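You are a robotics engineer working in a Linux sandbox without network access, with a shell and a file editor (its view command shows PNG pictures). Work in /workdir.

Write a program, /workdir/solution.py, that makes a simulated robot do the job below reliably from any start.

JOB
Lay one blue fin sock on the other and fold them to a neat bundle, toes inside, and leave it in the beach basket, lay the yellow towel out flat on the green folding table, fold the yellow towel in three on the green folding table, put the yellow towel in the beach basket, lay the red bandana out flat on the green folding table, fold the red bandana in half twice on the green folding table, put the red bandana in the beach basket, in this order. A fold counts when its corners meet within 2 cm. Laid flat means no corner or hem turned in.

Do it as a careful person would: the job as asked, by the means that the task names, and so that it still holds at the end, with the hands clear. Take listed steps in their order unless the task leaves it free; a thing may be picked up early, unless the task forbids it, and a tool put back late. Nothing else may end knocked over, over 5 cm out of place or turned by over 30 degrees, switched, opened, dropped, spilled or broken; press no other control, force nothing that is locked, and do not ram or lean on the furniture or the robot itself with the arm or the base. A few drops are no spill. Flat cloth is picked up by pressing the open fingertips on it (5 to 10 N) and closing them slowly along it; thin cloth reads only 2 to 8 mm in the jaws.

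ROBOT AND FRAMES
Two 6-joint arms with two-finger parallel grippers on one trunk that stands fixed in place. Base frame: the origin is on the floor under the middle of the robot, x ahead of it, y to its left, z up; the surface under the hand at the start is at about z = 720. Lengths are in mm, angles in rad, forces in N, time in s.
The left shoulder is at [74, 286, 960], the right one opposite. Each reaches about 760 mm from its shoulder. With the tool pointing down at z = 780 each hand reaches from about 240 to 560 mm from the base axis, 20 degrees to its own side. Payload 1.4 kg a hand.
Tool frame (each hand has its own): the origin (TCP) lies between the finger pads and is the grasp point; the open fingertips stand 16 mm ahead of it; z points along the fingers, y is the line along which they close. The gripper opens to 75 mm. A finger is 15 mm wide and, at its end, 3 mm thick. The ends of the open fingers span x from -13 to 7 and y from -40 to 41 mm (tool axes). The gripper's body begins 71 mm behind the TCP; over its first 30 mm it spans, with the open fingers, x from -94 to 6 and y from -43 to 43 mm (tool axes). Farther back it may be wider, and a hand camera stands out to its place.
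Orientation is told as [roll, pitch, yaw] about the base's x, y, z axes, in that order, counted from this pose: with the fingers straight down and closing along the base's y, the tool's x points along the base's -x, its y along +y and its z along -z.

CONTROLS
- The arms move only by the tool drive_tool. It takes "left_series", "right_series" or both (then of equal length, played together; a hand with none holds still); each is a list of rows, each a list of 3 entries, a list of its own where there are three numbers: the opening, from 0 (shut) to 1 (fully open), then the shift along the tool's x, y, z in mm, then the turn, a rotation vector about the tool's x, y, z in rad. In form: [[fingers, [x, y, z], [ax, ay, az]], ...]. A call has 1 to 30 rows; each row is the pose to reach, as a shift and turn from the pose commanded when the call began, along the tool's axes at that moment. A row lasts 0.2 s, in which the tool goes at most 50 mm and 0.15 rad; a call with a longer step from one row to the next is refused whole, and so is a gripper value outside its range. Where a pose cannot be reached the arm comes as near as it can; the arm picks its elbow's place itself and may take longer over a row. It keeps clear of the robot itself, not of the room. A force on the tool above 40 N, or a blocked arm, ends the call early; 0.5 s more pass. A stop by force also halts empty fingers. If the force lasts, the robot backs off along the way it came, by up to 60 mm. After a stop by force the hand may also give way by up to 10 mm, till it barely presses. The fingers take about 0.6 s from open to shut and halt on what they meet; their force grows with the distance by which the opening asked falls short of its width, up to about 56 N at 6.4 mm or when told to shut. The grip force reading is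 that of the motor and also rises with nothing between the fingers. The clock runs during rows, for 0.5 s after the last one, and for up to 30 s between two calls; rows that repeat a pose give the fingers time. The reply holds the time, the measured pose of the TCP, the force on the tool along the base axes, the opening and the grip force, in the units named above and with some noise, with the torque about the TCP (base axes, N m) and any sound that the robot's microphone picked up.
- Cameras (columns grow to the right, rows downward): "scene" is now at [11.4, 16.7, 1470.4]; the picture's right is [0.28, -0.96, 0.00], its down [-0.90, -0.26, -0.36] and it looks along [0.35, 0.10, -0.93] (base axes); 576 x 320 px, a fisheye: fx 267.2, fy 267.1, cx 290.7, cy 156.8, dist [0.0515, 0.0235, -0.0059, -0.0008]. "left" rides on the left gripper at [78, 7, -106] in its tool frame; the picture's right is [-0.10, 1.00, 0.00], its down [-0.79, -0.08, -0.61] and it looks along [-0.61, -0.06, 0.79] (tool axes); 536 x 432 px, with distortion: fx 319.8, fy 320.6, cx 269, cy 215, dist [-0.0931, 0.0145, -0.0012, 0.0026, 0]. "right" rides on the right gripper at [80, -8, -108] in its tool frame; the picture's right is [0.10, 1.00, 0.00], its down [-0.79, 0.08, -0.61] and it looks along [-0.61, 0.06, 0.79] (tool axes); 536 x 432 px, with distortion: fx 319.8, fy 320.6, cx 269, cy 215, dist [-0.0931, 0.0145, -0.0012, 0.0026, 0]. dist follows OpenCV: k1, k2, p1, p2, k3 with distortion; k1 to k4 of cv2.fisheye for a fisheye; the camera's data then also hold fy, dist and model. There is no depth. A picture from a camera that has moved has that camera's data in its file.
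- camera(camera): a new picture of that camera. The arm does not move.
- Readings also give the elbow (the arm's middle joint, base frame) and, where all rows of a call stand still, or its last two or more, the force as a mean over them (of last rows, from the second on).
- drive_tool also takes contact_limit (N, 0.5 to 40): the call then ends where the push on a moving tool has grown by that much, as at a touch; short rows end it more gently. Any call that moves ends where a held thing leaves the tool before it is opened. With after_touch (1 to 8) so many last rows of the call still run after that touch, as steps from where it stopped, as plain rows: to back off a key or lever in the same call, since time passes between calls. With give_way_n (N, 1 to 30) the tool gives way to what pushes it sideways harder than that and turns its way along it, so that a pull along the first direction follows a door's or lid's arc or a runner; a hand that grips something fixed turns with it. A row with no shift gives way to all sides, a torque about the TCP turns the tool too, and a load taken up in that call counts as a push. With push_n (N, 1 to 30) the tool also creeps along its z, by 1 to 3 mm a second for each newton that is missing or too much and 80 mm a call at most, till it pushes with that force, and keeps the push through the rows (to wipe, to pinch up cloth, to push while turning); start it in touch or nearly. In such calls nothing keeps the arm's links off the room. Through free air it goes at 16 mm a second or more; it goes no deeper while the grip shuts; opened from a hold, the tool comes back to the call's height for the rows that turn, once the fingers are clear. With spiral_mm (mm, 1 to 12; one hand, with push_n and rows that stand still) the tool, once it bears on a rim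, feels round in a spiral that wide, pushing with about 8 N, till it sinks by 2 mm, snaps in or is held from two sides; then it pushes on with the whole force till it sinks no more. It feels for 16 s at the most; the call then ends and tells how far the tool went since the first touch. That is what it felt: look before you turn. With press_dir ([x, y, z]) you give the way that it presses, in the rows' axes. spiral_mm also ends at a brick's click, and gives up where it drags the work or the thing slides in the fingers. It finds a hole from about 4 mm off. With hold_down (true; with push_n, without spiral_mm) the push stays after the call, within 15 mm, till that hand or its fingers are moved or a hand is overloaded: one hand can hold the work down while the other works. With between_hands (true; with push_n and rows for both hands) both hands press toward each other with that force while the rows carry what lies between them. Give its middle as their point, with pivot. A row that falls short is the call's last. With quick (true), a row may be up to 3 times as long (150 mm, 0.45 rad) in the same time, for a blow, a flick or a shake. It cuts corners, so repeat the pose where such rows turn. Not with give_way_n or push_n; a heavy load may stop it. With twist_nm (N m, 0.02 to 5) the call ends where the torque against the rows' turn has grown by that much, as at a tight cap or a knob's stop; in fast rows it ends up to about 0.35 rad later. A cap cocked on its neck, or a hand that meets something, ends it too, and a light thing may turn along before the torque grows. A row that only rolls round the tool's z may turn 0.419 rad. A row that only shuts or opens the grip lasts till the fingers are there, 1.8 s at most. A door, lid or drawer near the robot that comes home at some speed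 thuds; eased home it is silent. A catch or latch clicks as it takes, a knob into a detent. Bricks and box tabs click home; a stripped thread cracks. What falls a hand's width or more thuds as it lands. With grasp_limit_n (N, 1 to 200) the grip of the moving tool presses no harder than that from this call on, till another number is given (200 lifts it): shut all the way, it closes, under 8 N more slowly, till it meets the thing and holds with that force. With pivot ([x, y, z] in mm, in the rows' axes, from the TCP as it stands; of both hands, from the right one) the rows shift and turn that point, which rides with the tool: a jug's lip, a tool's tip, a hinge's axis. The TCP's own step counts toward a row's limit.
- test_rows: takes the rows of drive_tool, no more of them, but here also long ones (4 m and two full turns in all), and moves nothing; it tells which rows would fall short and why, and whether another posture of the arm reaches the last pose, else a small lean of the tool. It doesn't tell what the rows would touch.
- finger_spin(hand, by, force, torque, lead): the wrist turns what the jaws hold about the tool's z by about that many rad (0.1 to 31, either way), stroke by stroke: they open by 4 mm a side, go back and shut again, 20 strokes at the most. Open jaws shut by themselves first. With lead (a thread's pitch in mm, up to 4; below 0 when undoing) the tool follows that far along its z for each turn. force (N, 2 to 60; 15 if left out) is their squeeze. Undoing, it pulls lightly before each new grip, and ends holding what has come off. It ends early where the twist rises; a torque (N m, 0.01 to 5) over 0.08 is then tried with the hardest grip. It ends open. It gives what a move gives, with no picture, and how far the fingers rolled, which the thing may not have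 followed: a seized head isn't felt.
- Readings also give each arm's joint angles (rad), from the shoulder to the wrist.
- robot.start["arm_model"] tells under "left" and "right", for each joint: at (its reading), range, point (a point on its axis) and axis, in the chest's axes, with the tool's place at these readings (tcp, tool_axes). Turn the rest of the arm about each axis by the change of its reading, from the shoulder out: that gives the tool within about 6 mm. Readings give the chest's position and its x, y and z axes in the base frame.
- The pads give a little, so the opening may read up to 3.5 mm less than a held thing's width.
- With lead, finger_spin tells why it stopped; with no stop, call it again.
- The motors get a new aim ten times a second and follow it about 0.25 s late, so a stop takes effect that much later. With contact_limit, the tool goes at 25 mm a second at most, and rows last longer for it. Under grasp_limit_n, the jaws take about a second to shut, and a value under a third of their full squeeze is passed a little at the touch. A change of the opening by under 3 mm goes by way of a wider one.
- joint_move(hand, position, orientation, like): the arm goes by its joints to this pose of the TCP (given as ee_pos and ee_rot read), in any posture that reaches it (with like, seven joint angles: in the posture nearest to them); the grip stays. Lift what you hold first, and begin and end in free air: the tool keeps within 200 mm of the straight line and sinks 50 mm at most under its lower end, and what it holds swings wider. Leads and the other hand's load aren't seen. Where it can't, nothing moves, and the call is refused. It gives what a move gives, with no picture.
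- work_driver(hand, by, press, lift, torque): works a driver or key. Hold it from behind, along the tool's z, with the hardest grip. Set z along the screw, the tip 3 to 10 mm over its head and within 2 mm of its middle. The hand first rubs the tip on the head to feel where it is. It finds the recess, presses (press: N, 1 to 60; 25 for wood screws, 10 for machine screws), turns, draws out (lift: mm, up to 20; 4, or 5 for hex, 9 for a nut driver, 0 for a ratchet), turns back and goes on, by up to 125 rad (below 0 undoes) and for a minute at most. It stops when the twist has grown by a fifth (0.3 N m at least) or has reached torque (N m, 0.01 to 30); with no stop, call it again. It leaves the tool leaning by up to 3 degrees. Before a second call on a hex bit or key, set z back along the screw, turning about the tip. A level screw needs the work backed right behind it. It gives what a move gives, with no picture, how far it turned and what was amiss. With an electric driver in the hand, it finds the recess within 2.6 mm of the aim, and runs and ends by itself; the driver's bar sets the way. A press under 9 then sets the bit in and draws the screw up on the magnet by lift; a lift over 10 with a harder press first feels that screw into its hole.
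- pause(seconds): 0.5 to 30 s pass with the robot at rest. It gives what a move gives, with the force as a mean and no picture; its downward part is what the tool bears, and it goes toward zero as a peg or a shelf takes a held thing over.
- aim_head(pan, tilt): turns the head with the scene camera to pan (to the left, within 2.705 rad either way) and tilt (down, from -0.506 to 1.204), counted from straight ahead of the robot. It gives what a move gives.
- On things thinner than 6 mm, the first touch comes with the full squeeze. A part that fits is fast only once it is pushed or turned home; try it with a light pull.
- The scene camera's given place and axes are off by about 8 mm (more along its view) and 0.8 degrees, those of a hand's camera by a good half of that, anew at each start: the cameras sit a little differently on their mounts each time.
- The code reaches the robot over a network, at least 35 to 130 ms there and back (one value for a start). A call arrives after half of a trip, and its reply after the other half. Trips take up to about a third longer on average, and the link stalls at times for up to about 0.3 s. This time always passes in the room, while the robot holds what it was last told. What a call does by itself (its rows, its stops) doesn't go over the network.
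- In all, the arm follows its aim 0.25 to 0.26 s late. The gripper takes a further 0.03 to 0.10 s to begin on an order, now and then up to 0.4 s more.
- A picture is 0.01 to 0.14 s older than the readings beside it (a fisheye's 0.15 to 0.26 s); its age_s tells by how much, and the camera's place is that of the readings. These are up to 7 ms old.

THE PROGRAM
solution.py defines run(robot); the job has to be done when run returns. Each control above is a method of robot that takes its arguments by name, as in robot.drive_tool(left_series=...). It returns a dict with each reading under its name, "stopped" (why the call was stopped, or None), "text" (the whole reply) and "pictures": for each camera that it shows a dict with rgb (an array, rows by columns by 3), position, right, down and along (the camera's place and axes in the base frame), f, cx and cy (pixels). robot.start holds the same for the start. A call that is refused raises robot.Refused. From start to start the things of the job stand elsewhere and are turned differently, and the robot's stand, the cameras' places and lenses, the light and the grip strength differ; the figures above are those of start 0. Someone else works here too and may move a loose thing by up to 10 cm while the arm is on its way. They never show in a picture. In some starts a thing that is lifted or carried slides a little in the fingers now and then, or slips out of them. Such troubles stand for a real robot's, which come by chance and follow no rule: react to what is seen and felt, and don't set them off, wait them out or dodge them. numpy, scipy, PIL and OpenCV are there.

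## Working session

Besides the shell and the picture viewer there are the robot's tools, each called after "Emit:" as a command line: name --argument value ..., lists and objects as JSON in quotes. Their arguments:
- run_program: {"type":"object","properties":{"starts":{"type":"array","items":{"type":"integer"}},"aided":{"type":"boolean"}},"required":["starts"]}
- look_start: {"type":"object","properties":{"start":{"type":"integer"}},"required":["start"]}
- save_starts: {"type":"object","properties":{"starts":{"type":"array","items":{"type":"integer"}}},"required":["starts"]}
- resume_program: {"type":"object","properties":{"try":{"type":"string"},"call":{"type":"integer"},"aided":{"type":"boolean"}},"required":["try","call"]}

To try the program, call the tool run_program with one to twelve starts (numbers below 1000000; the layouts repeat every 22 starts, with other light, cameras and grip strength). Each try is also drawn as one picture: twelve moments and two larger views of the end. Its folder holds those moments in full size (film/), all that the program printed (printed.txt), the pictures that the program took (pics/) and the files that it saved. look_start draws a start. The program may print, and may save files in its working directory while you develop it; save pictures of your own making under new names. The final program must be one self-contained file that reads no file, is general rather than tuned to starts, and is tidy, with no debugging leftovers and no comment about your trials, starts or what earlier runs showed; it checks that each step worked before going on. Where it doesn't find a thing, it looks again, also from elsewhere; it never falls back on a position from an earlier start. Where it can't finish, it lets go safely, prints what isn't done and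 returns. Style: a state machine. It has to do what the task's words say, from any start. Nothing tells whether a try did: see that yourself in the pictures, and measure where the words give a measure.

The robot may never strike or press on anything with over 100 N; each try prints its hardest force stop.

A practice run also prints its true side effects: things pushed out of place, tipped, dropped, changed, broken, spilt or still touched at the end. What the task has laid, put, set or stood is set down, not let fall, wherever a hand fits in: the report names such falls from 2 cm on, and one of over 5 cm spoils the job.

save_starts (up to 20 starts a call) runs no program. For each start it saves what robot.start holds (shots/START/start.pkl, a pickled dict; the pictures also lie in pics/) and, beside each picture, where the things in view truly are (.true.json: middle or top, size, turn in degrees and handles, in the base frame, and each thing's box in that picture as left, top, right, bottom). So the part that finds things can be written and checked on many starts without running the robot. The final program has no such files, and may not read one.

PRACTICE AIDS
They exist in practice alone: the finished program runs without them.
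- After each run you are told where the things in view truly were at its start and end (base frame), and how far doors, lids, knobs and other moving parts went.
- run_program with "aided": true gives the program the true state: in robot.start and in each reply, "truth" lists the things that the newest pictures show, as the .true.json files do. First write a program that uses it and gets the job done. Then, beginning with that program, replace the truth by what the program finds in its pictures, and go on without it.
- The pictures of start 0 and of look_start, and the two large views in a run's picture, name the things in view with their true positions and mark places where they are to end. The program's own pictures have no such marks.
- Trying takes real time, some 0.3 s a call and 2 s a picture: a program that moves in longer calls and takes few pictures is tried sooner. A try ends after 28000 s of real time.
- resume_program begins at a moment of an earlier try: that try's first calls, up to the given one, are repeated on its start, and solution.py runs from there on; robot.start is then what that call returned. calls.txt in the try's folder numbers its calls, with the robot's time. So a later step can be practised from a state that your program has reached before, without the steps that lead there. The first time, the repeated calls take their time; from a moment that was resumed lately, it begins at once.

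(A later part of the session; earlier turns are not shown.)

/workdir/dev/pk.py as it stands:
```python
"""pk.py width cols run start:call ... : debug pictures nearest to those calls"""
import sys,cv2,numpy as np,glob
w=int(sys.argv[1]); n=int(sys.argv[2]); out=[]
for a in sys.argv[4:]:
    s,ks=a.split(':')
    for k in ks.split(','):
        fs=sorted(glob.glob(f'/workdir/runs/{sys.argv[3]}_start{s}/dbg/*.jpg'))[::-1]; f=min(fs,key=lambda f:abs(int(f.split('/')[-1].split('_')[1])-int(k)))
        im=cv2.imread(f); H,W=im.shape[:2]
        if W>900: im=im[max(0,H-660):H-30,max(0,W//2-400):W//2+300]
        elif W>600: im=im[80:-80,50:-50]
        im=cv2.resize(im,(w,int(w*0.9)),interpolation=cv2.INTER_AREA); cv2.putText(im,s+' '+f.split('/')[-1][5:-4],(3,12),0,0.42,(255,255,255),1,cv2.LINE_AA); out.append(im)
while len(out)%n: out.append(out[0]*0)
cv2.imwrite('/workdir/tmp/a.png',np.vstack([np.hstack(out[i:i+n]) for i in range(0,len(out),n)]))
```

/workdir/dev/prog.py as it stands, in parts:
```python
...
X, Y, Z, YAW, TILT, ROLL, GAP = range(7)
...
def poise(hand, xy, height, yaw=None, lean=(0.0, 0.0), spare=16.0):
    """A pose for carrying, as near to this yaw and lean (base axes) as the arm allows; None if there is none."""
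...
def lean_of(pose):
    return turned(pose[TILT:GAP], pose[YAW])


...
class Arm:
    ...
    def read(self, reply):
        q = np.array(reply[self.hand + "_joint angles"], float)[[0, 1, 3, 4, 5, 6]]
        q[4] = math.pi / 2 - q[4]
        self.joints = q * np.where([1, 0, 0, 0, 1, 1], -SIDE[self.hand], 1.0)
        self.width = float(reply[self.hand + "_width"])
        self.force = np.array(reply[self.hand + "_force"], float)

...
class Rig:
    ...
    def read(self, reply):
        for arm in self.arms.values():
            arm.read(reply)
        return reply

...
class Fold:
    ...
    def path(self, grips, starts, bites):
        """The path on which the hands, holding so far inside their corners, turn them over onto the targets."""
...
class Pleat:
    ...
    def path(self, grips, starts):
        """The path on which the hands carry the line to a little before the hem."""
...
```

```bash
cd /workdir && cat > tmp/t6.py <<'E'
import glob,re,sys
for R in sys.argv[1:]:
  for d in sorted(glob.glob(f'runs/{R}_start*')):
    try: L=open(d+'/log.txt').read().split('\n')
    except: continue
    for i,l in enumerate(L):
        if '] taut' in l:
            pair=[x for x in L[:i] if '] pair' in x][-1]
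            w=re.search(r'pair \S+ \S+ (\[[^]]*\])',pair).group(1)
            if min(eval(w))<0.75: continue
            name=[x for x in L[:i] if 'PINCH' in x][-1].split()[3]
            j=L.index(pair); before=L[j-1] if 'FLAT' in L[j-1] else ''
            nxt=next((x for x in L[i+1:] if re.search(r'FLAT|\] pair|slide|single|SETB',x)),'')
            f=lambda s: re.sub(r'\.\s*|\s+',' ',re.search(r'FLAT (\[[^]]*\] \[[^]]*\])',s).group(1)).replace('  ',' ') if 'FLAT' in s else '-'
            m=re.search(r"taut (\d+).*\[\((\S+), '#(\S+)'\), \((\S+), '#(\S+)'\)\] length (\d+).*flip (.*)",l)
            if m: print(d[5:].replace('start',''),l.split()[0][1:],name[0],w,m.group(1),m.group(2),m.group(3),m.group(4),m.group(5),m.group(7),'=>',f(nxt))
E
python3 tmp/t6.py 063 058 | cut -c1-170
```

```text
063_0 60 t [1.05, 1.12] 156 4.0 1:102 2.5 0:10 [0, 0] [np.float64(1.3), np.float64(1.6)] => -
063_0 182 t [1.13, 1.11] 258 3.1 3:10 3.2 2:18 [0, 0] [np.float64(-1.6), np.float64(-1.3)] => [-51 -1 -54 -2 ] [-2 2 1 -4 ]
063_0 214 t [1.1, 0.87] 439 2.3 0:10 4.3 3:30 [0, 0] [np.float64(1.6), np.float64(-1.6)] => [-5 -3 -8 -0 ] [ 2 1 -5 -2 ]
063_0 422 b [0.89, 0.98] 375 1.7 2:8 1.8 1:22 [1, 1] [np.float64(-1.0), np.float64(1.3)] => [-35 -9 -47 -35 ] [ 0 1 8 -8 ]
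063_0 639 b [1.06, 1.07] 385 2.0 2:17 2.0 1:22 [0, 0] [np.float64(-1.6), np.float64(-1.6)] => [ -6 -6 -22 -20 ] [ 5 1 6 -7 ]
063_1 530 t [1.12, 1.11] 559 2.4 0:9 2.5 2:14 [0, 0] [np.float64(1.6), np.float64(-1.3)] => -
063_1 616 t [1.02, 1.12] 262 4.5 2:27 2.6 3:16 [0, 0] [np.float64(-1.3), np.float64(-1.3)] => -
063_10 155 t [1.14, 1.09] 552 3.2 2:29 2.6 0:6 [1, 0] [np.float64(-1.6), np.float64(1.6)] => -
063_10 175 t [1.16, 1.02] 429 2.8 2:50 3.4 1:4 [1, 1] [np.float64(-1.6), np.float64(1.6)] => [ -7 -4 -10 -3 ] [ 0 57 2 4 ]
063_10 243 t [1.11, 1.07] 471 2.4 0:20 2.7 3:9 [0, 0] [np.float64(1.6), np.float64(-1.6)] => [-10 -5 -5 -7 ] [-2 0 1 -2 ]
063_10 287 t [1.11, 1.13] 272 2.3 1:16 2.2 0:9 [0, 0] [np.float64(-1.6), np.float64(1.6)] => [ -9 -2 -19 -15 ] [ 4 -4 1 -1 ]
063_10 410 t [1.12, 1.01] 418 3.8 3:34 2.8 0:9 [0, 0] [np.float64(1.6), np.float64(-1.6)] => [-59 -3 -40 -1 ] [-1 -0 1 -7 ]
063_10 537 t [1.16, 0.9] 328 4.1 3:100 3.0 0:23 [1, 1] [np.float64(-1.6), np.float64(1.6)] => [-43 -4 -45 -20 ] [63 -2 -1 19 ]
063_10 576 t [1.13, 1.12] 263 2.8 0:16 2.6 1:22 [0, 0] [np.float64(-1.6), np.float64(-1.3)] => [ -9 -1 -19 -20 ] [ 4 2 2 -5 ]
063_11 94 b [0.81, 0.96] 374 2.0 1:9 1.4 2:24 [1, 1] [np.float64(-1.3), np.float64(1.6)] => [-43 2 -32 -16 ] [4 4 2 4 ]
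063_11 132 b [1.09, 1.12] 385 1.6 3:9 1.4 0:7 [0, 0] [np.float64(-1.3), np.float64(-1.6)] => [-1 2 2 -3 ] [1 8 4 5 ]
063_14 75 b [1.02, 0.99] 393 1.7 0:20 1.9 3:7 [0, 0] [np.float64(-1.6), np.float64(-1.6)] => [-2 0 -7 -0 ] [9 1 2 1 ]
063_4 74 b [1.0, 0.9] 544 1.7 1:23 2.2 3:13 [0, 1] [np.float64(1.6), np.float64(1.6)] => -
063_4 94 b [0.75, 1.02] 370 1.7 0:17 2.1 3:12 [1, 1] [np.float64(-1.0), np.float64(1.6)] => [-60 3 -59 -34 ] [-7 2 2 17 ]
063_4 207 b [1.03, 1.09] 393 2.1 1:10 1.9 0:12 [0, 0] [np.float64(-1.6), np.float64(-1.6)] => [ -1 2 -6 -10 ] [ 5 10 2 5 ]
063_6 137 b [1.07, 1.06] 386 1.7 1:19 1.8 2:17 [0, 0] [np.float64(1.6), np.float64(-1.6)] => [ 1 2 -1 -2 ] [1 3 5 0 ]
063_6 293 b [1.13, 1.14] 390 2.3 3:4 1.6 0:4 [0, 0] [np.float64(-1.6), np.float64(-1.6)] => [ 0 0 2 -2 ] [1 7 4 9 ]
063_7 101 t [1.1, 1.09] 551 3.1 3:6 3.2 1:8 [1, 1] [np.float64(-1.6), np.float64(1.9)] => -
063_7 138 t [1.02, 1.12] 270 2.5 1:22 1.6 0:9 [0, 0] [np.float64(-1.3), np.float64(-1.3)] => [-3 -1 -3 -2 ] [ 5 1 2 -2 ]
063_7 352 b [1.03, 0.97] 391 1.8 2:6 2.5 1:22 [0, 0] [np.float64(1.6), np.float64(-1.6)] => [-4 2 1 -3 ] [12 2 22 3 ]
063_7 578 b [0.92, 1.04] 380 2.5 1:11 1.8 0:8 [0, 0] [np.float64(1.6), np.float64(-1.6)] => [-3 -4 2 -2 ] [ 2 25 3 18 ]
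063_8 179 t [0.96, 1.14] 471 3.2 2:21 1.9 1:11 [1, 1] [np.float64(-1.6), np.float64(1.6)] => [-3 -1 -9 -2 ] [-0 2 -1 -3 ]
063_8 403 t [1.07, 1.03] 275 4.5 1:20 2.4 0:5 [1, 1] [np.float64(-1.6), np.float64(1.6)] => -
063_8 471 t [1.12, 1.15] 272 2.1 3:13 2.5 2:4 [0, 0] [np.float64(-1.6), np.float64(-1.5)] => [ -9 -1 -10 -12 ] [ 3 1 0 -3 ]
```

```bash
cd /workdir && for a in "0 422" "11 94" "4 94" "0 182" "10 410" "0 639"; do set -- $a; ls runs/063_start$1/dbg | awk -F_ -v k=$2 '$2+0>=k && $2+0<k+22' | tr '\n' ' '; echo; done; cat dev/mp.py; F=full W=170 dev/ev 063 11 '^\[(9[4-9]|10[0-4]) ' | head -30
```

```text
058_0427_held.jpg 059_0433_bandana.jpg 060_0441_bandana.jpg 
011_0099_held.jpg 012_0105_bandana.jpg 013_0113_bandana.jpg 
010_0099_held.jpg 011_0114_bandana.jpg 
019_0187_held.jpg 020_0193_towel.jpg 021_0201_towel.jpg 022_0203_close.jpg 
056_0415_held.jpg 057_0420_held.jpg 058_0429_towel.jpg 
081_0644_held.jpg 082_0650_bandana.jpg 083_0658_bandana.jpg 084_0660_bandana.jpg 
"""mp.py width cols run start:call,call ... : raw pictures nearest to those calls"""
import sys,cv2,numpy as np,glob,pickle
w=int(sys.argv[1]); n=int(sys.argv[2]); out=[]
for a in sys.argv[4:]:
    s,ks=a.split(':')
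    for k in ks.split(','):
        f=min(glob.glob(f'/workdir/runs/{sys.argv[3]}_start{s}/meta/*.pkl'),key=lambda f:abs(int(f[-8:-4])-int(k)-.1)); d=pickle.load(open(f,'rb')); im=d['picture']['rgb'][...,::-1]
        im=im[:,80:500] if d['camera']=='scene' else im[:320,50:480]
        im=cv2.resize(im,(w,w*3//4),interpolation=cv2.INTER_AREA); cv2.putText(im,s+' '+f[-7:-4]+d['camera'][0],(3,12),0,0.42,(255,255,255),1,cv2.LINE_AA); out.append(im)
while len(out)%n: out.append(out[0]*0)
cv2.imwrite('/workdir/tmp/a.png',np.vstack([np.hstack(out[i:i+n]) for i in range(0,len(out),n)]))
[94] taut 374.24 [2.0 #1:9 1.4 #2:24] length 424 381 flip [1 1] [-1.3 1.6]
[95] l [360 181.12 1166 -1.31 0.24 0.91 0 ] off [2 -2 -0] F [-0.2 -1.4 0.8] w 2
[95] r [360 -181.12 1166 1.57 0 -0.94 0 ] off [2 2 1] F [0.8 1 0.5] w 1.40
[95] sweep [1.62 2.65 2.02 1.55 2.68 2.4 2.35]
[96] l [390 181.12 856 -1.31 0.06 0.22 0 ] off [1 -3 6] F [2.5 -1.2 -0.7] w 2
[96] r [390 -181.12 856 1.57 0 -0.22 0 ] off [1 4 0] F [-1.8 0 0.1] w 1.40
[97] l [266 185.62 728 -1.31 0 0 0 ] off [14 -7 3] F [3.2 -0.6 2.5] w 2
[97] r [266 -185.62 728 1.57 0 -0 0 ] off [12 8 3] F [1.3 0.5 2.1] w 1.40
[99] lay [0.88 0.84]
[100] l [254.41 182.51 728 -1.31 0 0 24 ] off [3 0 0] F [-0.2 0.4 0.9] w 23.70
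[100] r [254.3 -185.62 728 1.57 0 -0 23.4 ] off [2 1 -1] F [0.8 0 1.9] w 23.80
[101] l [225.43 174.75 728.59 -1.31 -0.06 -0.05 24 ] off [3 -0 1] F [0.6 0 0.7] w 23.70
[101] r [224.3 -185.62 729.15 1.57 -0.07 0.1 23.4 ] off [2 -1 0] F [0.1 -0.9 -0.7] w 23.80
[102] l [254.41 182.51 773.59 -1.31 -0.06 -0.05 75 ] off [-1 2 -2] F [0.7 -0.6 -1.2] w 75.30
[102] r [254.3 -185.62 774.15 1.57 -0.07 0.1 75 ] off [-2 -1 -3] F [0.3 0.3 -0.9] w 74.30
[103] l [290.18 441.13 935 0.55 0 0 50 ] off [1 1 -0] F [-0.7 -0.7 -0.1] w 50.50
[103] r [290.18 -441.13 935 -0.55 0 0 50 ] off [2 -0 1] F [-0.9 -0.1 -0.9] w 49.90
```

```bash
cd /workdir && python3 dev/pk.py 330 4 063 11:99,105 0:427,433,187,193 10:420,429 4:99,114 0:644,650
```

```text
(no output)
```

View /workdir/tmp/a.png

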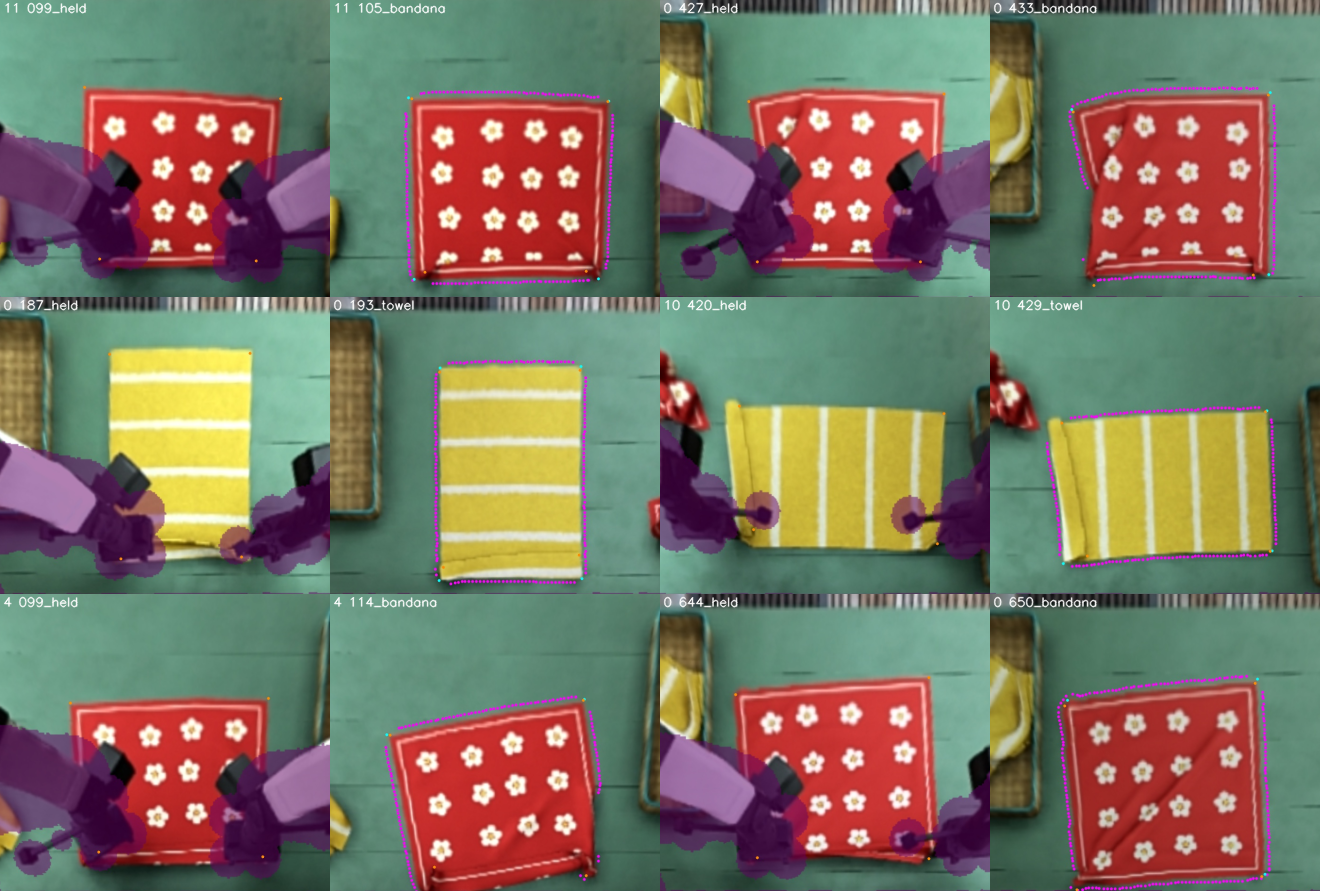

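```bash
cd /workdir && for s in 0 7 8; do W=230 dev/ev 063 $s "\] IN|stow|QUAD 0 .* \[1[0-9][0-9] +[23]" | head -8; ls runs/063_start$s/dbg | grep intowel; done; cat tmp/t2.py | head -30; cat tmp/t5.py | head -30
```

```text
[345] stow 0.38 [[523.1 461.3 762  0.4] [421.2 474.2 738  0.5]] 0
[353] IN 1 41364 [277 146 285 161] T [[-147 83 39] [120 -26 25] [46 -144 72] [-63 -58 7]] top 72
048_0353_intowel.jpg
[213] stow 0.03 [[442.5 -581.7 762  -0.4] [341  -596.9 738  -0.5]] 0
[221] IN 1 43676 [288 148 277 177] T [[-91 79 7] [71 147 63] [132 12 7] [-144 -88 10]] top 63
029_0221_intowel.jpg
[84] IN 10572 [126 114] T [[147 -57 27] [108 -124 19] [64 -78 28] [71 -27 15] [158 -54 21] [109 -121 34] [63 -98 18] [79 -53 6]] top 55
[567] stow -0.01 [[415  -561.7 762  -0.5] [312.9 -572.8 738  -0.5]] 0
[575] IN 1 47412 [330 147 309 164] T [[133 -10 10] [-153 -87 7] [-126 100 7] [94 135 61]] top 61
078_0575_intowel.jpg
import sys; sys.path.insert(0,'/workdir/dev')
from fake import *
import off
n,v,b0,T=next(off.load('/workdir/runs/056_start4')); c=off.chart(v,b0); SO=[p.outline-[500,-40] for p in c.patches('blue',8000,b0.on_table(c))]
debug.S['quiet']=True; Handler.left_behind=lambda *a:False; SO=[o-2*-perp(unit(np.roll(o,-2,0)-np.roll(o,2,0))) for o in SO]
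MK={Fold:Fold.make,Pleat:Pleat.make}
LUMP={0:((309,-422),(609,-442)),1:((640,426),(301,445)),3:((653,96),(385,47)),4:((604,299),(327,296)),5:((561,94),(269,125)),13:((639,35),(341,63)),9:((656,1),(313,-8)),20:((570,242),(291,246)),7:((726,331),(428,295)),16:((321,-359),(624,-412))}
for lay in map(int,sys.argv[1:]):
    b=bench(lay); W=b.rig.things; S=job_states(b); print('layout',lay,b.middle); k=-1 if lay in(0,16) else 1
    W['blue']=[b.table.centre+k*o for o in SO]; so=S[1].act.__self__
    tr('stack',S[1].act)
    l=so.lower; cuff=l.ends()[1]; sh=min((r*unit(cuff.point-l.centre) for r in range(0,240,30)),key=so.awkwardness); print('   shift',sh); so.lower=l=l.moved(l.centre+sh); W['blue']=[l.outline]
    tr('stack',S[1].act); tr('toes',S[2].act); tr('cuffs',S[3].act); W['blue']=box(*l.point(.5),0,130,90); tr('toes',S[2].act); tr('cuffs',S[3].act)
    tr('stow',S[4].act)
    W['blue']=box(*so.berth(),0,130,90); tr('check',S[5].act)
    W['red']=box(*LUMP[lay][0],0,140,250); W['yellow']=box(*LUMP[lay][1],0,200,230)
    for i in range(4):
        if tr('room',S[6].act)!=AGAIN: break
        e=S[6].act.__self__.shunned[0]; print('   ->',e); W['red']=box(*e,0,160,160)
    del W['red']
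    for o,col in((7,'yellow'),(11,'red')):
        sp=S[o].act.__self__; F=sp.fabric; W.pop('yellow',0); W[col]=box(390 if o==7 else 450,b.middle,0,*F.sides)
        def slide(patch,goal,turn,f=sp.slide):
            sp.known=[(patch.centre,1)]; w=sp.way; f(patch,goal,turn); t=wrap(heading(sp.way)-heading(w)); e=sp.known[0][0]; e=e-10*unit(e-patch.centre); W[col]=[e+turned(W[col][0]-patch.centre,t)]; print('     slide',goal.round(),round(turn,2),e.round(),round(t,2))
        def flip(fold,h,grips,f=MK[sp.manner]):
            f(fold,h,grips); way=fold.way if o==7 else list(fold.targets.values())[0][2]; P=W[col][0]; size=F.creases[i].size; c=P.mean(0); c=c+way*(((P-c)@way).max()-4-size[0]/2); W[col]=box(*c,heading(way),*size); print('     flip')
        def draw(*a,f=sp.draw_in,**k):
            f(*a,**k); print('     draw'); W[col]=box(*b.basket.centre,0,*F.creases[-1].size[::-1])
        sp.slide,sp.manner.make,sp.draw_in=slide,flip,draw
        tr('lay',S[o].act); q=sp.look().quad()
import sys,re,glob; sys.path.insert(0,'dev')
from prog import *
ok=[]
for f in sorted(glob.glob('runs/*/full.txt')):
    P={}; ev={}; meet=set()
    for l in open(f):
        m=re.match(r'\[(\d+).*? ([lr]) \[(.*?)\] off \[(.*?)\]',l)
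        if m: P['left' if m[2]=='l' else 'right']=np.array([float(x) for x in m[3].split()]); ev[int(m[1])]=dict(P)
        if 'meet the other' in l: meet.add(int(l[1:].split()[0]))
    for n,P in ev.items():
        if len(P)<2 or len(P['left'])!=7 or (n-1 in meet and n-2 in meet): continue
        a,b=(pose_balls(h,P[h]) for h in HANDS); G=dist(a[:,None,:3],b[:,:3])-a[:,None,3]-b[:,3]
        if n in meet: print(f[5:-9],n,P['left'][:6].round(1),P['right'][:6].round(1),round(G.min()),np.unravel_index(G.argmin(),G.shape))
        else: ok.append((round(G.min()),*map(int,np.unravel_index(G.argmin(),G.shape))))
print(sorted(set(ok))[:60])
```

```bash
cd /workdir && ls runs/063_start0/dbg | sed -n 42,48p | tr '\n' ' '; ls runs/063_start7/dbg | sed -n 22,29p | tr '\n' ' '; python3 dev/pk.py 300 4 063 0:325,335,345,353 7:189,203,213,221 8:545,556,567,575
```

```text
042_0323_towel.jpg 043_0325_towel.jpg 044_0334_towel.jpg 045_0336_close.jpg 046_0345_track.jpg 047_0353_track.jpg 048_0353_intowel.jpg 022_0161_close.jpg 023_0179_towel.jpg 024_0192_towel.jpg 025_0202_towel.jpg 026_0204_close.jpg 027_0213_track.jpg 028_0221_track.jpg 029_0221_intowel.jpg 
```

View /workdir/tmp/a.png

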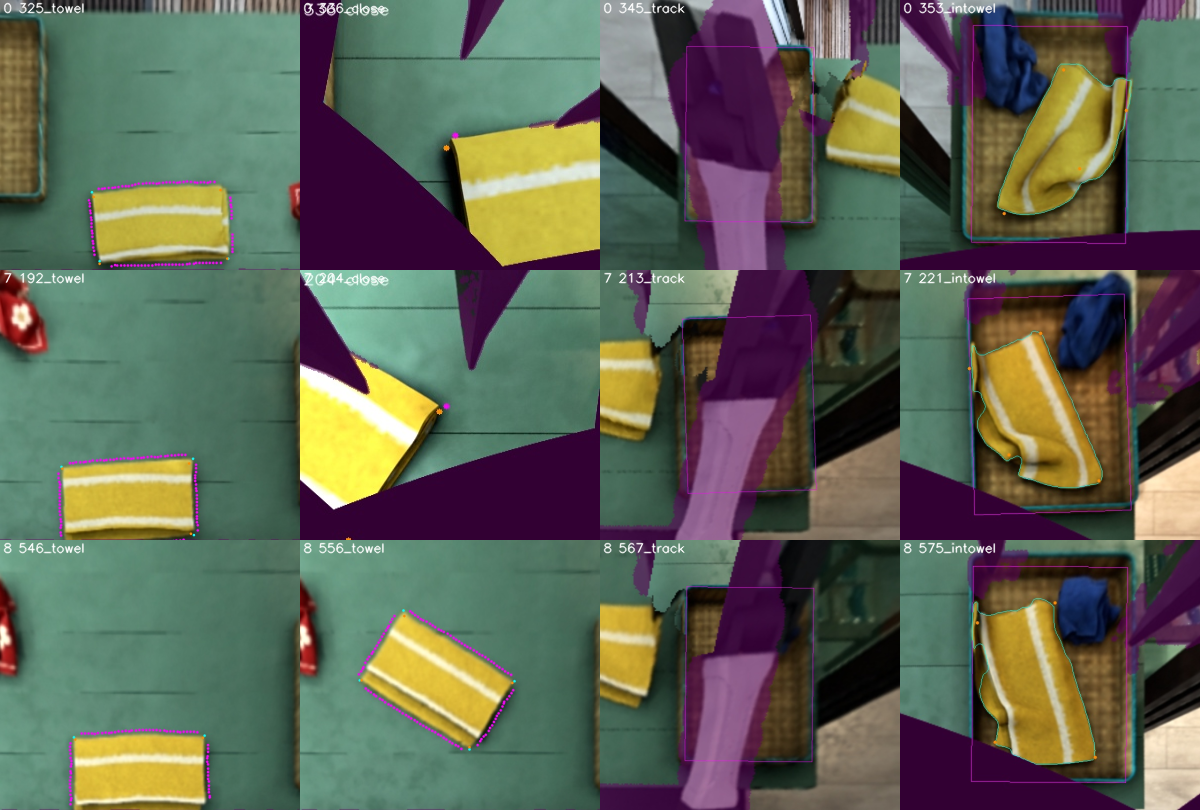

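```bash
cd /workdir && ls dev/*.py | tr '\n' ' '; ls *.md *.txt dev/*.md 2>/dev/null; grep -l -i "basket" dev/exp*.py; wc -l dev/exp*.py | tail -30; cat dev/build.py; cat dev/common.py 2>/dev/null | head -70
```

```text
dev/beh.py dev/build.py dev/cam.py dev/common.py dev/core.py dev/crop.py dev/debug.py dev/ed.py dev/exp1.py dev/exp10.py dev/exp11.py dev/exp12.py dev/exp13.py dev/exp14.py dev/exp15.py dev/exp16.py dev/exp17.py dev/exp18.py dev/exp19.py dev/exp2.py dev/exp20.py dev/exp21.py dev/exp22.py dev/exp23.py dev/exp24.py dev/exp25.py dev/exp3.py dev/exp4.py dev/exp5.py dev/exp6.py dev/exp7.py dev/exp8.py dev/exp9.py dev/fake.py dev/lays.py dev/mp.py dev/off.py dev/pk.py dev/probe1.py dev/probe2.py dev/prog.py dev/rows.py dev/seq.py dev/sheet.py dev/show.py dev/socks.py dev/tips.py NOTES.md
dev/exp1.py
dev/exp22.py
dev/exp24.py
   65 dev/exp1.py
   85 dev/exp10.py
   89 dev/exp11.py
   12 dev/exp12.py
   15 dev/exp13.py
   21 dev/exp14.py
   14 dev/exp15.py
   15 dev/exp16.py
   18 dev/exp17.py
   17 dev/exp18.py
   15 dev/exp19.py
   49 dev/exp2.py
   18 dev/exp20.py
   17 dev/exp21.py
   35 dev/exp22.py
    6 dev/exp23.py
   13 dev/exp24.py
   27 dev/exp25.py
   34 dev/exp3.py
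   28 dev/exp4.py
   22 dev/exp5.py
   24 dev/exp6.py
   45 dev/exp7.py
   53 dev/exp8.py
   62 dev/exp9.py
  799 total
"""build.py [exp file] -> solution.py with debugging (and dev/prog.py);  build.py final -> clean solution.py"""
import sys, glob, re
src = '\n\n'.join(open(f).read().rstrip('\n') + '\n' for f in sorted(glob.glob('/workdir/src/*.py')))
open('/workdir/dev/prog.py', 'w').write(src)
if len(sys.argv) > 1:
    if sys.argv[1] == 'final':
        out = ''.join(l for l in src.splitlines(True) if not l.rstrip().endswith('# dbg'))
    else:
        out = "import os\nos.environ['OMP_NUM_THREADS']=os.environ['OPENBLAS_NUM_THREADS']='1'\nimport sys; sys.path.insert(0,'/workdir/dev')\n" + src + '\n\n' + open('/workdir/dev/common.py').read() + open(sys.argv[1]).read()
    compile(out, 'solution.py', 'exec'); open('/workdir/solution.py', 'w').write(out)
import debug, traceback, pickle
START=int(os.getcwd().split('start')[-1].split('_')[0]) if 'start' in os.getcwd() else -1
def corners(name): return np.array(debug.truth(name)[0]['own_corners'])
def snap(b,name,pan=0.0):
    c=b.overview(pan); show(name,c,[],[np.array(t['own_corners']) for k in('yellow','red','blue') for t in debug.truth(k) or []]); return c
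def setup(robot):
    b=Bench(Rig(robot)); f=f'/workdir/dev/cache/{START}.pkl'
    if os.path.exists(f):
        b.rig.mounts,E,b.table,b.basket=pickle.load(open(f,'rb')); b.table=Rect(*b.table); b.basket=Rect(*b.basket)
        for h,a in b.rig.arms.items(): a.errors=E[h]; a.resync()
        b.park()
    else:
        b.survey(); b.calibrate(); b.survey()
        pickle.dump((b.rig.mounts,{h:a.errors for h,a in b.rig.arms.items()},*[(r.centre,r.angle,r.size) for r in (b.table,b.basket)]),open(f,'wb'))
    return b
def toss(b,xy,to=None,h=None,z=0):
    to=b.basket.centre-[70,0] if to is None else to
    h=h or ('right' if b.basket.centre[1]<0 else 'left'); p=stance(h,xy,z,gap=60); b.travel({h:altered(p,height=60)}); b.rig.move({h:altered(p,height=z-6)},speed=120); b.rig.play({h:[altered(p,height=z-6,gap=0)]})
    q=stance(h,to,250); b.rig.move({h:[altered(p,height=250,gap=0),q,stance(h,to,60)]},speed=240); b.rig.move({h:altered(b.rig.pose(h),gap=60)})
def run(robot):
    robot=debug.Proxy(robot)
    try: experiment(robot)
    except Exception: note(traceback.format_exc()[-600:].replace('\n',' | ').replace('  ','').replace('^','').replace('~',''))
    note('real',debug.time.time()-debug.S['t0'])
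def letgo(b):
    rig=b.rig
    hs=[h for h in HANDS if rig.pose(h)[GAP]<1]
    if hs:
        if max(rig.pose(h)[2] for h in hs)>760: rig.move({h:poise(h,[np.clip(rig.pose(h)[0]-0.4*(rig.pose(h)[2]-720),260,520),rig.pose(h)[1]],25,rig.pose(h)[3]) for h in hs})
        b.release(hs)
def quad(s):
    return np.array([min((c.point for c,f in s.corners),key=lambda c:dist(c,p)) for p in Rect.around(s.patch.outline).corners()])
def choice(P,i,j,share,twist=-0.5,bite=33.):
    o={0:1,1:0,2:3,3:2} if {i,j} in({0,3},{1,2}) else {0:3,3:0,1:2,2:1}
    return [Spot(P[k],unit(P[k-1]-P[k])+unit(P[(k+1)%4]-P[k]),bite,0.55,True) for k in(i,j)],[P[k]+share*(P[o[k]]-P[k]) for k in (i,j)],twist
def report(sp,tag):
    fab=sp.fabric; s=sp.look(); C=corners(fab.colour); R=Rect.around(s.patch.outline)
    note(tag,'open',debug.truth(fab.colour)[0]['lies_open'],'flat',s.flat(),[round(f,2) for c,f in s.corners],dist(C,np.roll(C,1,0)).round(),R.size.round(),s.patch.area/R.size.prod(),*([C] if s.flat() or 'FOLD' in tag else []))
    return s
def photo(b,xy):
    h='left' if xy[1]>0 else 'right'; b.park([OTHER[h]]); b.travel({h:b.viewpoint(h,np.array(xy[:2]),150)}); b.rig.snapshot(h)
def popq():
    import json
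    L=open('/workdir/dev/queue.txt').read().split('\n'); open('/workdir/dev/queue.txt','w').write('\n'.join(L[1:])); open('variant.txt','w').write(L[0]); return eval('dict('+L[0]+')')
from debug import PICS
V.update(stretch=0,over=0,H=103,slack=8,bump=0.4,t0=0.5,low=7,sweep=35,bite1=(33,45),bite2=(44,56),steady=1,shots=1)
def top(sp,tag):
    s=sp.look(); t=debug.truth(sp.fabric.colour)[0]; C=np.array(t['own_corners']); note(tag,C,t['lies_open'],t['top_z'],Rect.around(s.patch.outline).size)
    ch=Chart(sp.rig.look_from_head(),s.patch.centre-[200,270],s.patch.centre+[200,270],1.0); PICS.append(debug.draw(ch,[],[None,None,C])[...,::-1]); return s
def flush():
    o=[cv2.resize(p,(315,232),interpolation=cv2.INTER_AREA) for p in PICS]; PICS.clear()
    while len(o)%5: o.append(o[0]*0)
    if o: cv2.imwrite('row%03d.png'%debug.S['n'],np.vstack([np.hstack(o[i:i+5]) for i in range(0,len(o),5)])[...,::-1])
def squeeze(rig,s):
    for a in rig.arms.values(): a.shut=s
```

```bash
cd /workdir; for f in runs/*/variant.txt; do echo $(dirname $f | cut -c6-) $(cat $f | cut -c1-150); done | grep -v "do':" | tail -32
```

```text
026_start4 tw=0.5,dip=4
027_start4 out=1,dip=4
028_start4 tw=0,dip=4
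029_start4 phi=70,a=31,b=11,tw=0.5,H=130,sweep=25
030_start4 follow=1
031_start4 follow=0.7
032_start4 n=3
033_start4 n=3
034_start4 prep=1,shut=1.5,n=2
035_start4 shut=0.5,n=2
036_start4 stretch=8,slack=0,over=6,more=14
037_start4 list=[(-14,60,0,8,0),(-14,60,1,8,0),(12,45,0,8,0.05),(-5,50,0,8,0),(-22,62,0.5,8,0)]
038_start4 steps="f",stretch=3,slack=4,over=6,force=8
039_start4 steps="f",stretch=3,slack=4,over=6,force=8,bite2=(48,36)
040_start4 sweep=20
041_start4 steps="f",stretch=6,slack=2,over=4,force=8,steady=0,bite2=(60,46),sweep=65
042_start4 steps="f",stretch=6,slack=2,over=4,force=8,steady=0,bite2=(50,46),sweep=55
043_start4 x0=30
044_start4 x0=30
045_start4 prep=1,h="right",inw=(1,1),sweep=45,list=[(12,48,1,8,0.05,0),(12,48,1,8,0.1,0),(12,48,1,8,0.05,0.5),(12,48,0,8,0.05,0),(12,48,1,8,0,0)]
046_start4 n=2,h="left",inw=(-1,-1),sweep=40,list=[(12,45,1,8,0.05,0),(12,45,1,8,0.1,0.5),(12,45,1,8,0.05,0.5),(12,45,0,8,0.05,0.5),(12,45,1,8,0,0)]
047_start4 sweep=40
048_start4 steps="d",rimz=95,steady=0.5,sweep=12
049_start12 over=4
050_start12 sf=5
051_start12 sf=5,steps='2'
052_start12 z=230
053_start12 z=100
059_start12
060_start12
061_start12
062_start4
```

```bash
cd /workdir && cp -r src tmp/src_bak4 && cat > tmp/t7.py <<'E'
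import sys; sys.path.insert(0,'dev')
from prog import *
np.set_printoptions(precision=2,suppress=True,linewidth=200)
for yaw in(-1.57,1.57):
  for y in (190,100,280):
    o=[]
    for x,h in ((500,510),(580,446),(500,446),(370,446),(270,446),(240,446),(320,421),(405,326),(480,231),(550,136),(633,25),(678,8)):
        p=poise('left',(x,y),h,yaw,np.array([max(0,h-40)/430,0]))
        o.append('-' if p is None else '%.1f/%.2f'%(p[YAW],lean_of(p)[0]))
    print(yaw,y,*o)
E
python3 dev/build.py; python3 tmp/t7.py; python3 tmp/t5.py | tail -8 | cut -c1-900
```

```text
-1.57 190 -1.6/1.09 -1.6/0.94 -1.6/0.94 -1.6/0.94 -1.6/1.02 -1.6/1.22 -1.6/0.89 -1.6/0.67 -1.6/0.44 -1.6/0.22 -1.6/0.31 -1.6/0.47
-1.57 100 -1.6/1.09 -1.6/1.02 -1.6/0.94 -1.6/0.94 -1.6/1.00 -1.6/1.10 -1.6/0.89 -1.6/0.67 -1.6/0.44 -1.6/0.30 -1.6/0.45 -1.6/0.61
-1.57 280 -1.6/1.09 -1.6/0.94 -1.6/0.94 -1.6/0.94 -1.6/0.94 -1.2/1.10 -1.6/0.89 -1.6/0.67 -1.6/0.44 -1.6/0.22 -1.6/0.24 -1.6/0.48
1.57 190 1.6/1.09 1.6/0.94 1.6/0.94 1.5/0.94 1.4/0.94 1.3/1.22 1.4/0.89 1.5/0.67 1.6/0.44 1.6/0.22 1.6/0.24 1.6/0.47
1.57 100 1.4/1.09 1.5/0.94 1.4/0.94 1.3/0.94 1.1/1.00 1.0/1.16 1.2/0.89 1.3/0.67 1.4/0.44 1.5/0.22 1.5/0.30 1.5/0.53
1.57 280 1.6/1.09 1.6/0.94 1.6/0.94 1.6/0.94 1.6/0.94 1.6/0.94 1.6/0.89 1.6/0.67 1.6/0.44 1.6/0.22 1.6/0.24 1.6/0.40
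012_start6 194 [520.  192.1 745.   -0.8   0.    0. ] [266.  180.9 745.    1.5   0.2  -0.1] -65 (np.int64(18), np.int64(10))
018_start6 8 [650.3 205.6 780.   -0.8   0.6   0. ] [274.  177.8 780.    1.5   0.3  -0. ] -16 (np.int64(17), np.int64(10))
018_start6 37 [ 283.1 -188.6  780.    -0.8    0.4   -0. ] [ 594.7 -192.7  780.     0.9    0.4   -0. ] -21 (np.int64(10), np.int64(17))
063_start1 452 [310.   73.3 780.    0.8  -0.   -0. ] [582.   73.3 780.    0.8   0.7  -0.2] 20 (np.int64(10), np.int64(10))
063_start1 469 [308.1  73.2 780.    0.8  -0.   -0. ] [580.1  73.2 780.    0.8   0.7  -0.2] 20 (np.int64(10), np.int64(10))
063_start2 89 [221.2 155.9 731.3  -1.6  -0.2  -0.3] [ 222.5 -145.1  729.4    1.3   -0.1    0.1] 5 (np.int64(10), np.int64(10))
063_start2 90 [251.2 155.9 776.3  -1.6  -0.2  -0.3] [ 251.5 -152.8  774.4    1.3   -0.1    0.1] 14 (np.int64(10), np.int64(10))
[(-59, 13, 10), (-54, 13, 10), (-49, 10, 17), (-43, 10, 18), (-42, 10, 17), (-40, 10, 17), (-38, 14, 10), (-36, 3, 2), (-36, 10, 13), (-36, 14, 10), (-35, 3, 2), (-34, 3, 2), (-34, 10, 18), (-33, 10, 12), (-33, 13, 10), (-30, 3, 2), (-29, 3, 2), (-29, 10, 12), (-29, 10, 18), (-28, 3, 2), (-28, 13, 10), (-27, 3, 2), (-26, 3, 2), (-26, 10, 18), (-26, 17, 10), (-25, 17, 10), (-24, 3, 2), (-24, 10, 17), (-24, 10, 18), (-23, 3, 2), (-23, 10, 18), (-22, 2, 3), (-22, 3, 2), (-22, 10, 18), (-21, 2, 3), (-21, 3, 2), (-21, 10, 18), (-20, 3, 2), (-20, 10, 18), (-20, 14, 10), (-19, 3, 2), (-18, 14, 10), (-18, 17, 10), (-17, 3, 2), (-17, 17, 10), (-16, 3, 2), (-15, 2, 8), (-15, 3, 2), (-14, 3, 2), (-13, 3, 2), (-13, 3, 8), (-12, 3, 2), (-12, 3, 8), (-12, 10, 10), (-12, 13, 10), (-12, 17, 10), (-11, 3, 2), (-11, 10, 10), (-11, 13, 10), (-11, 17, 10)]
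```

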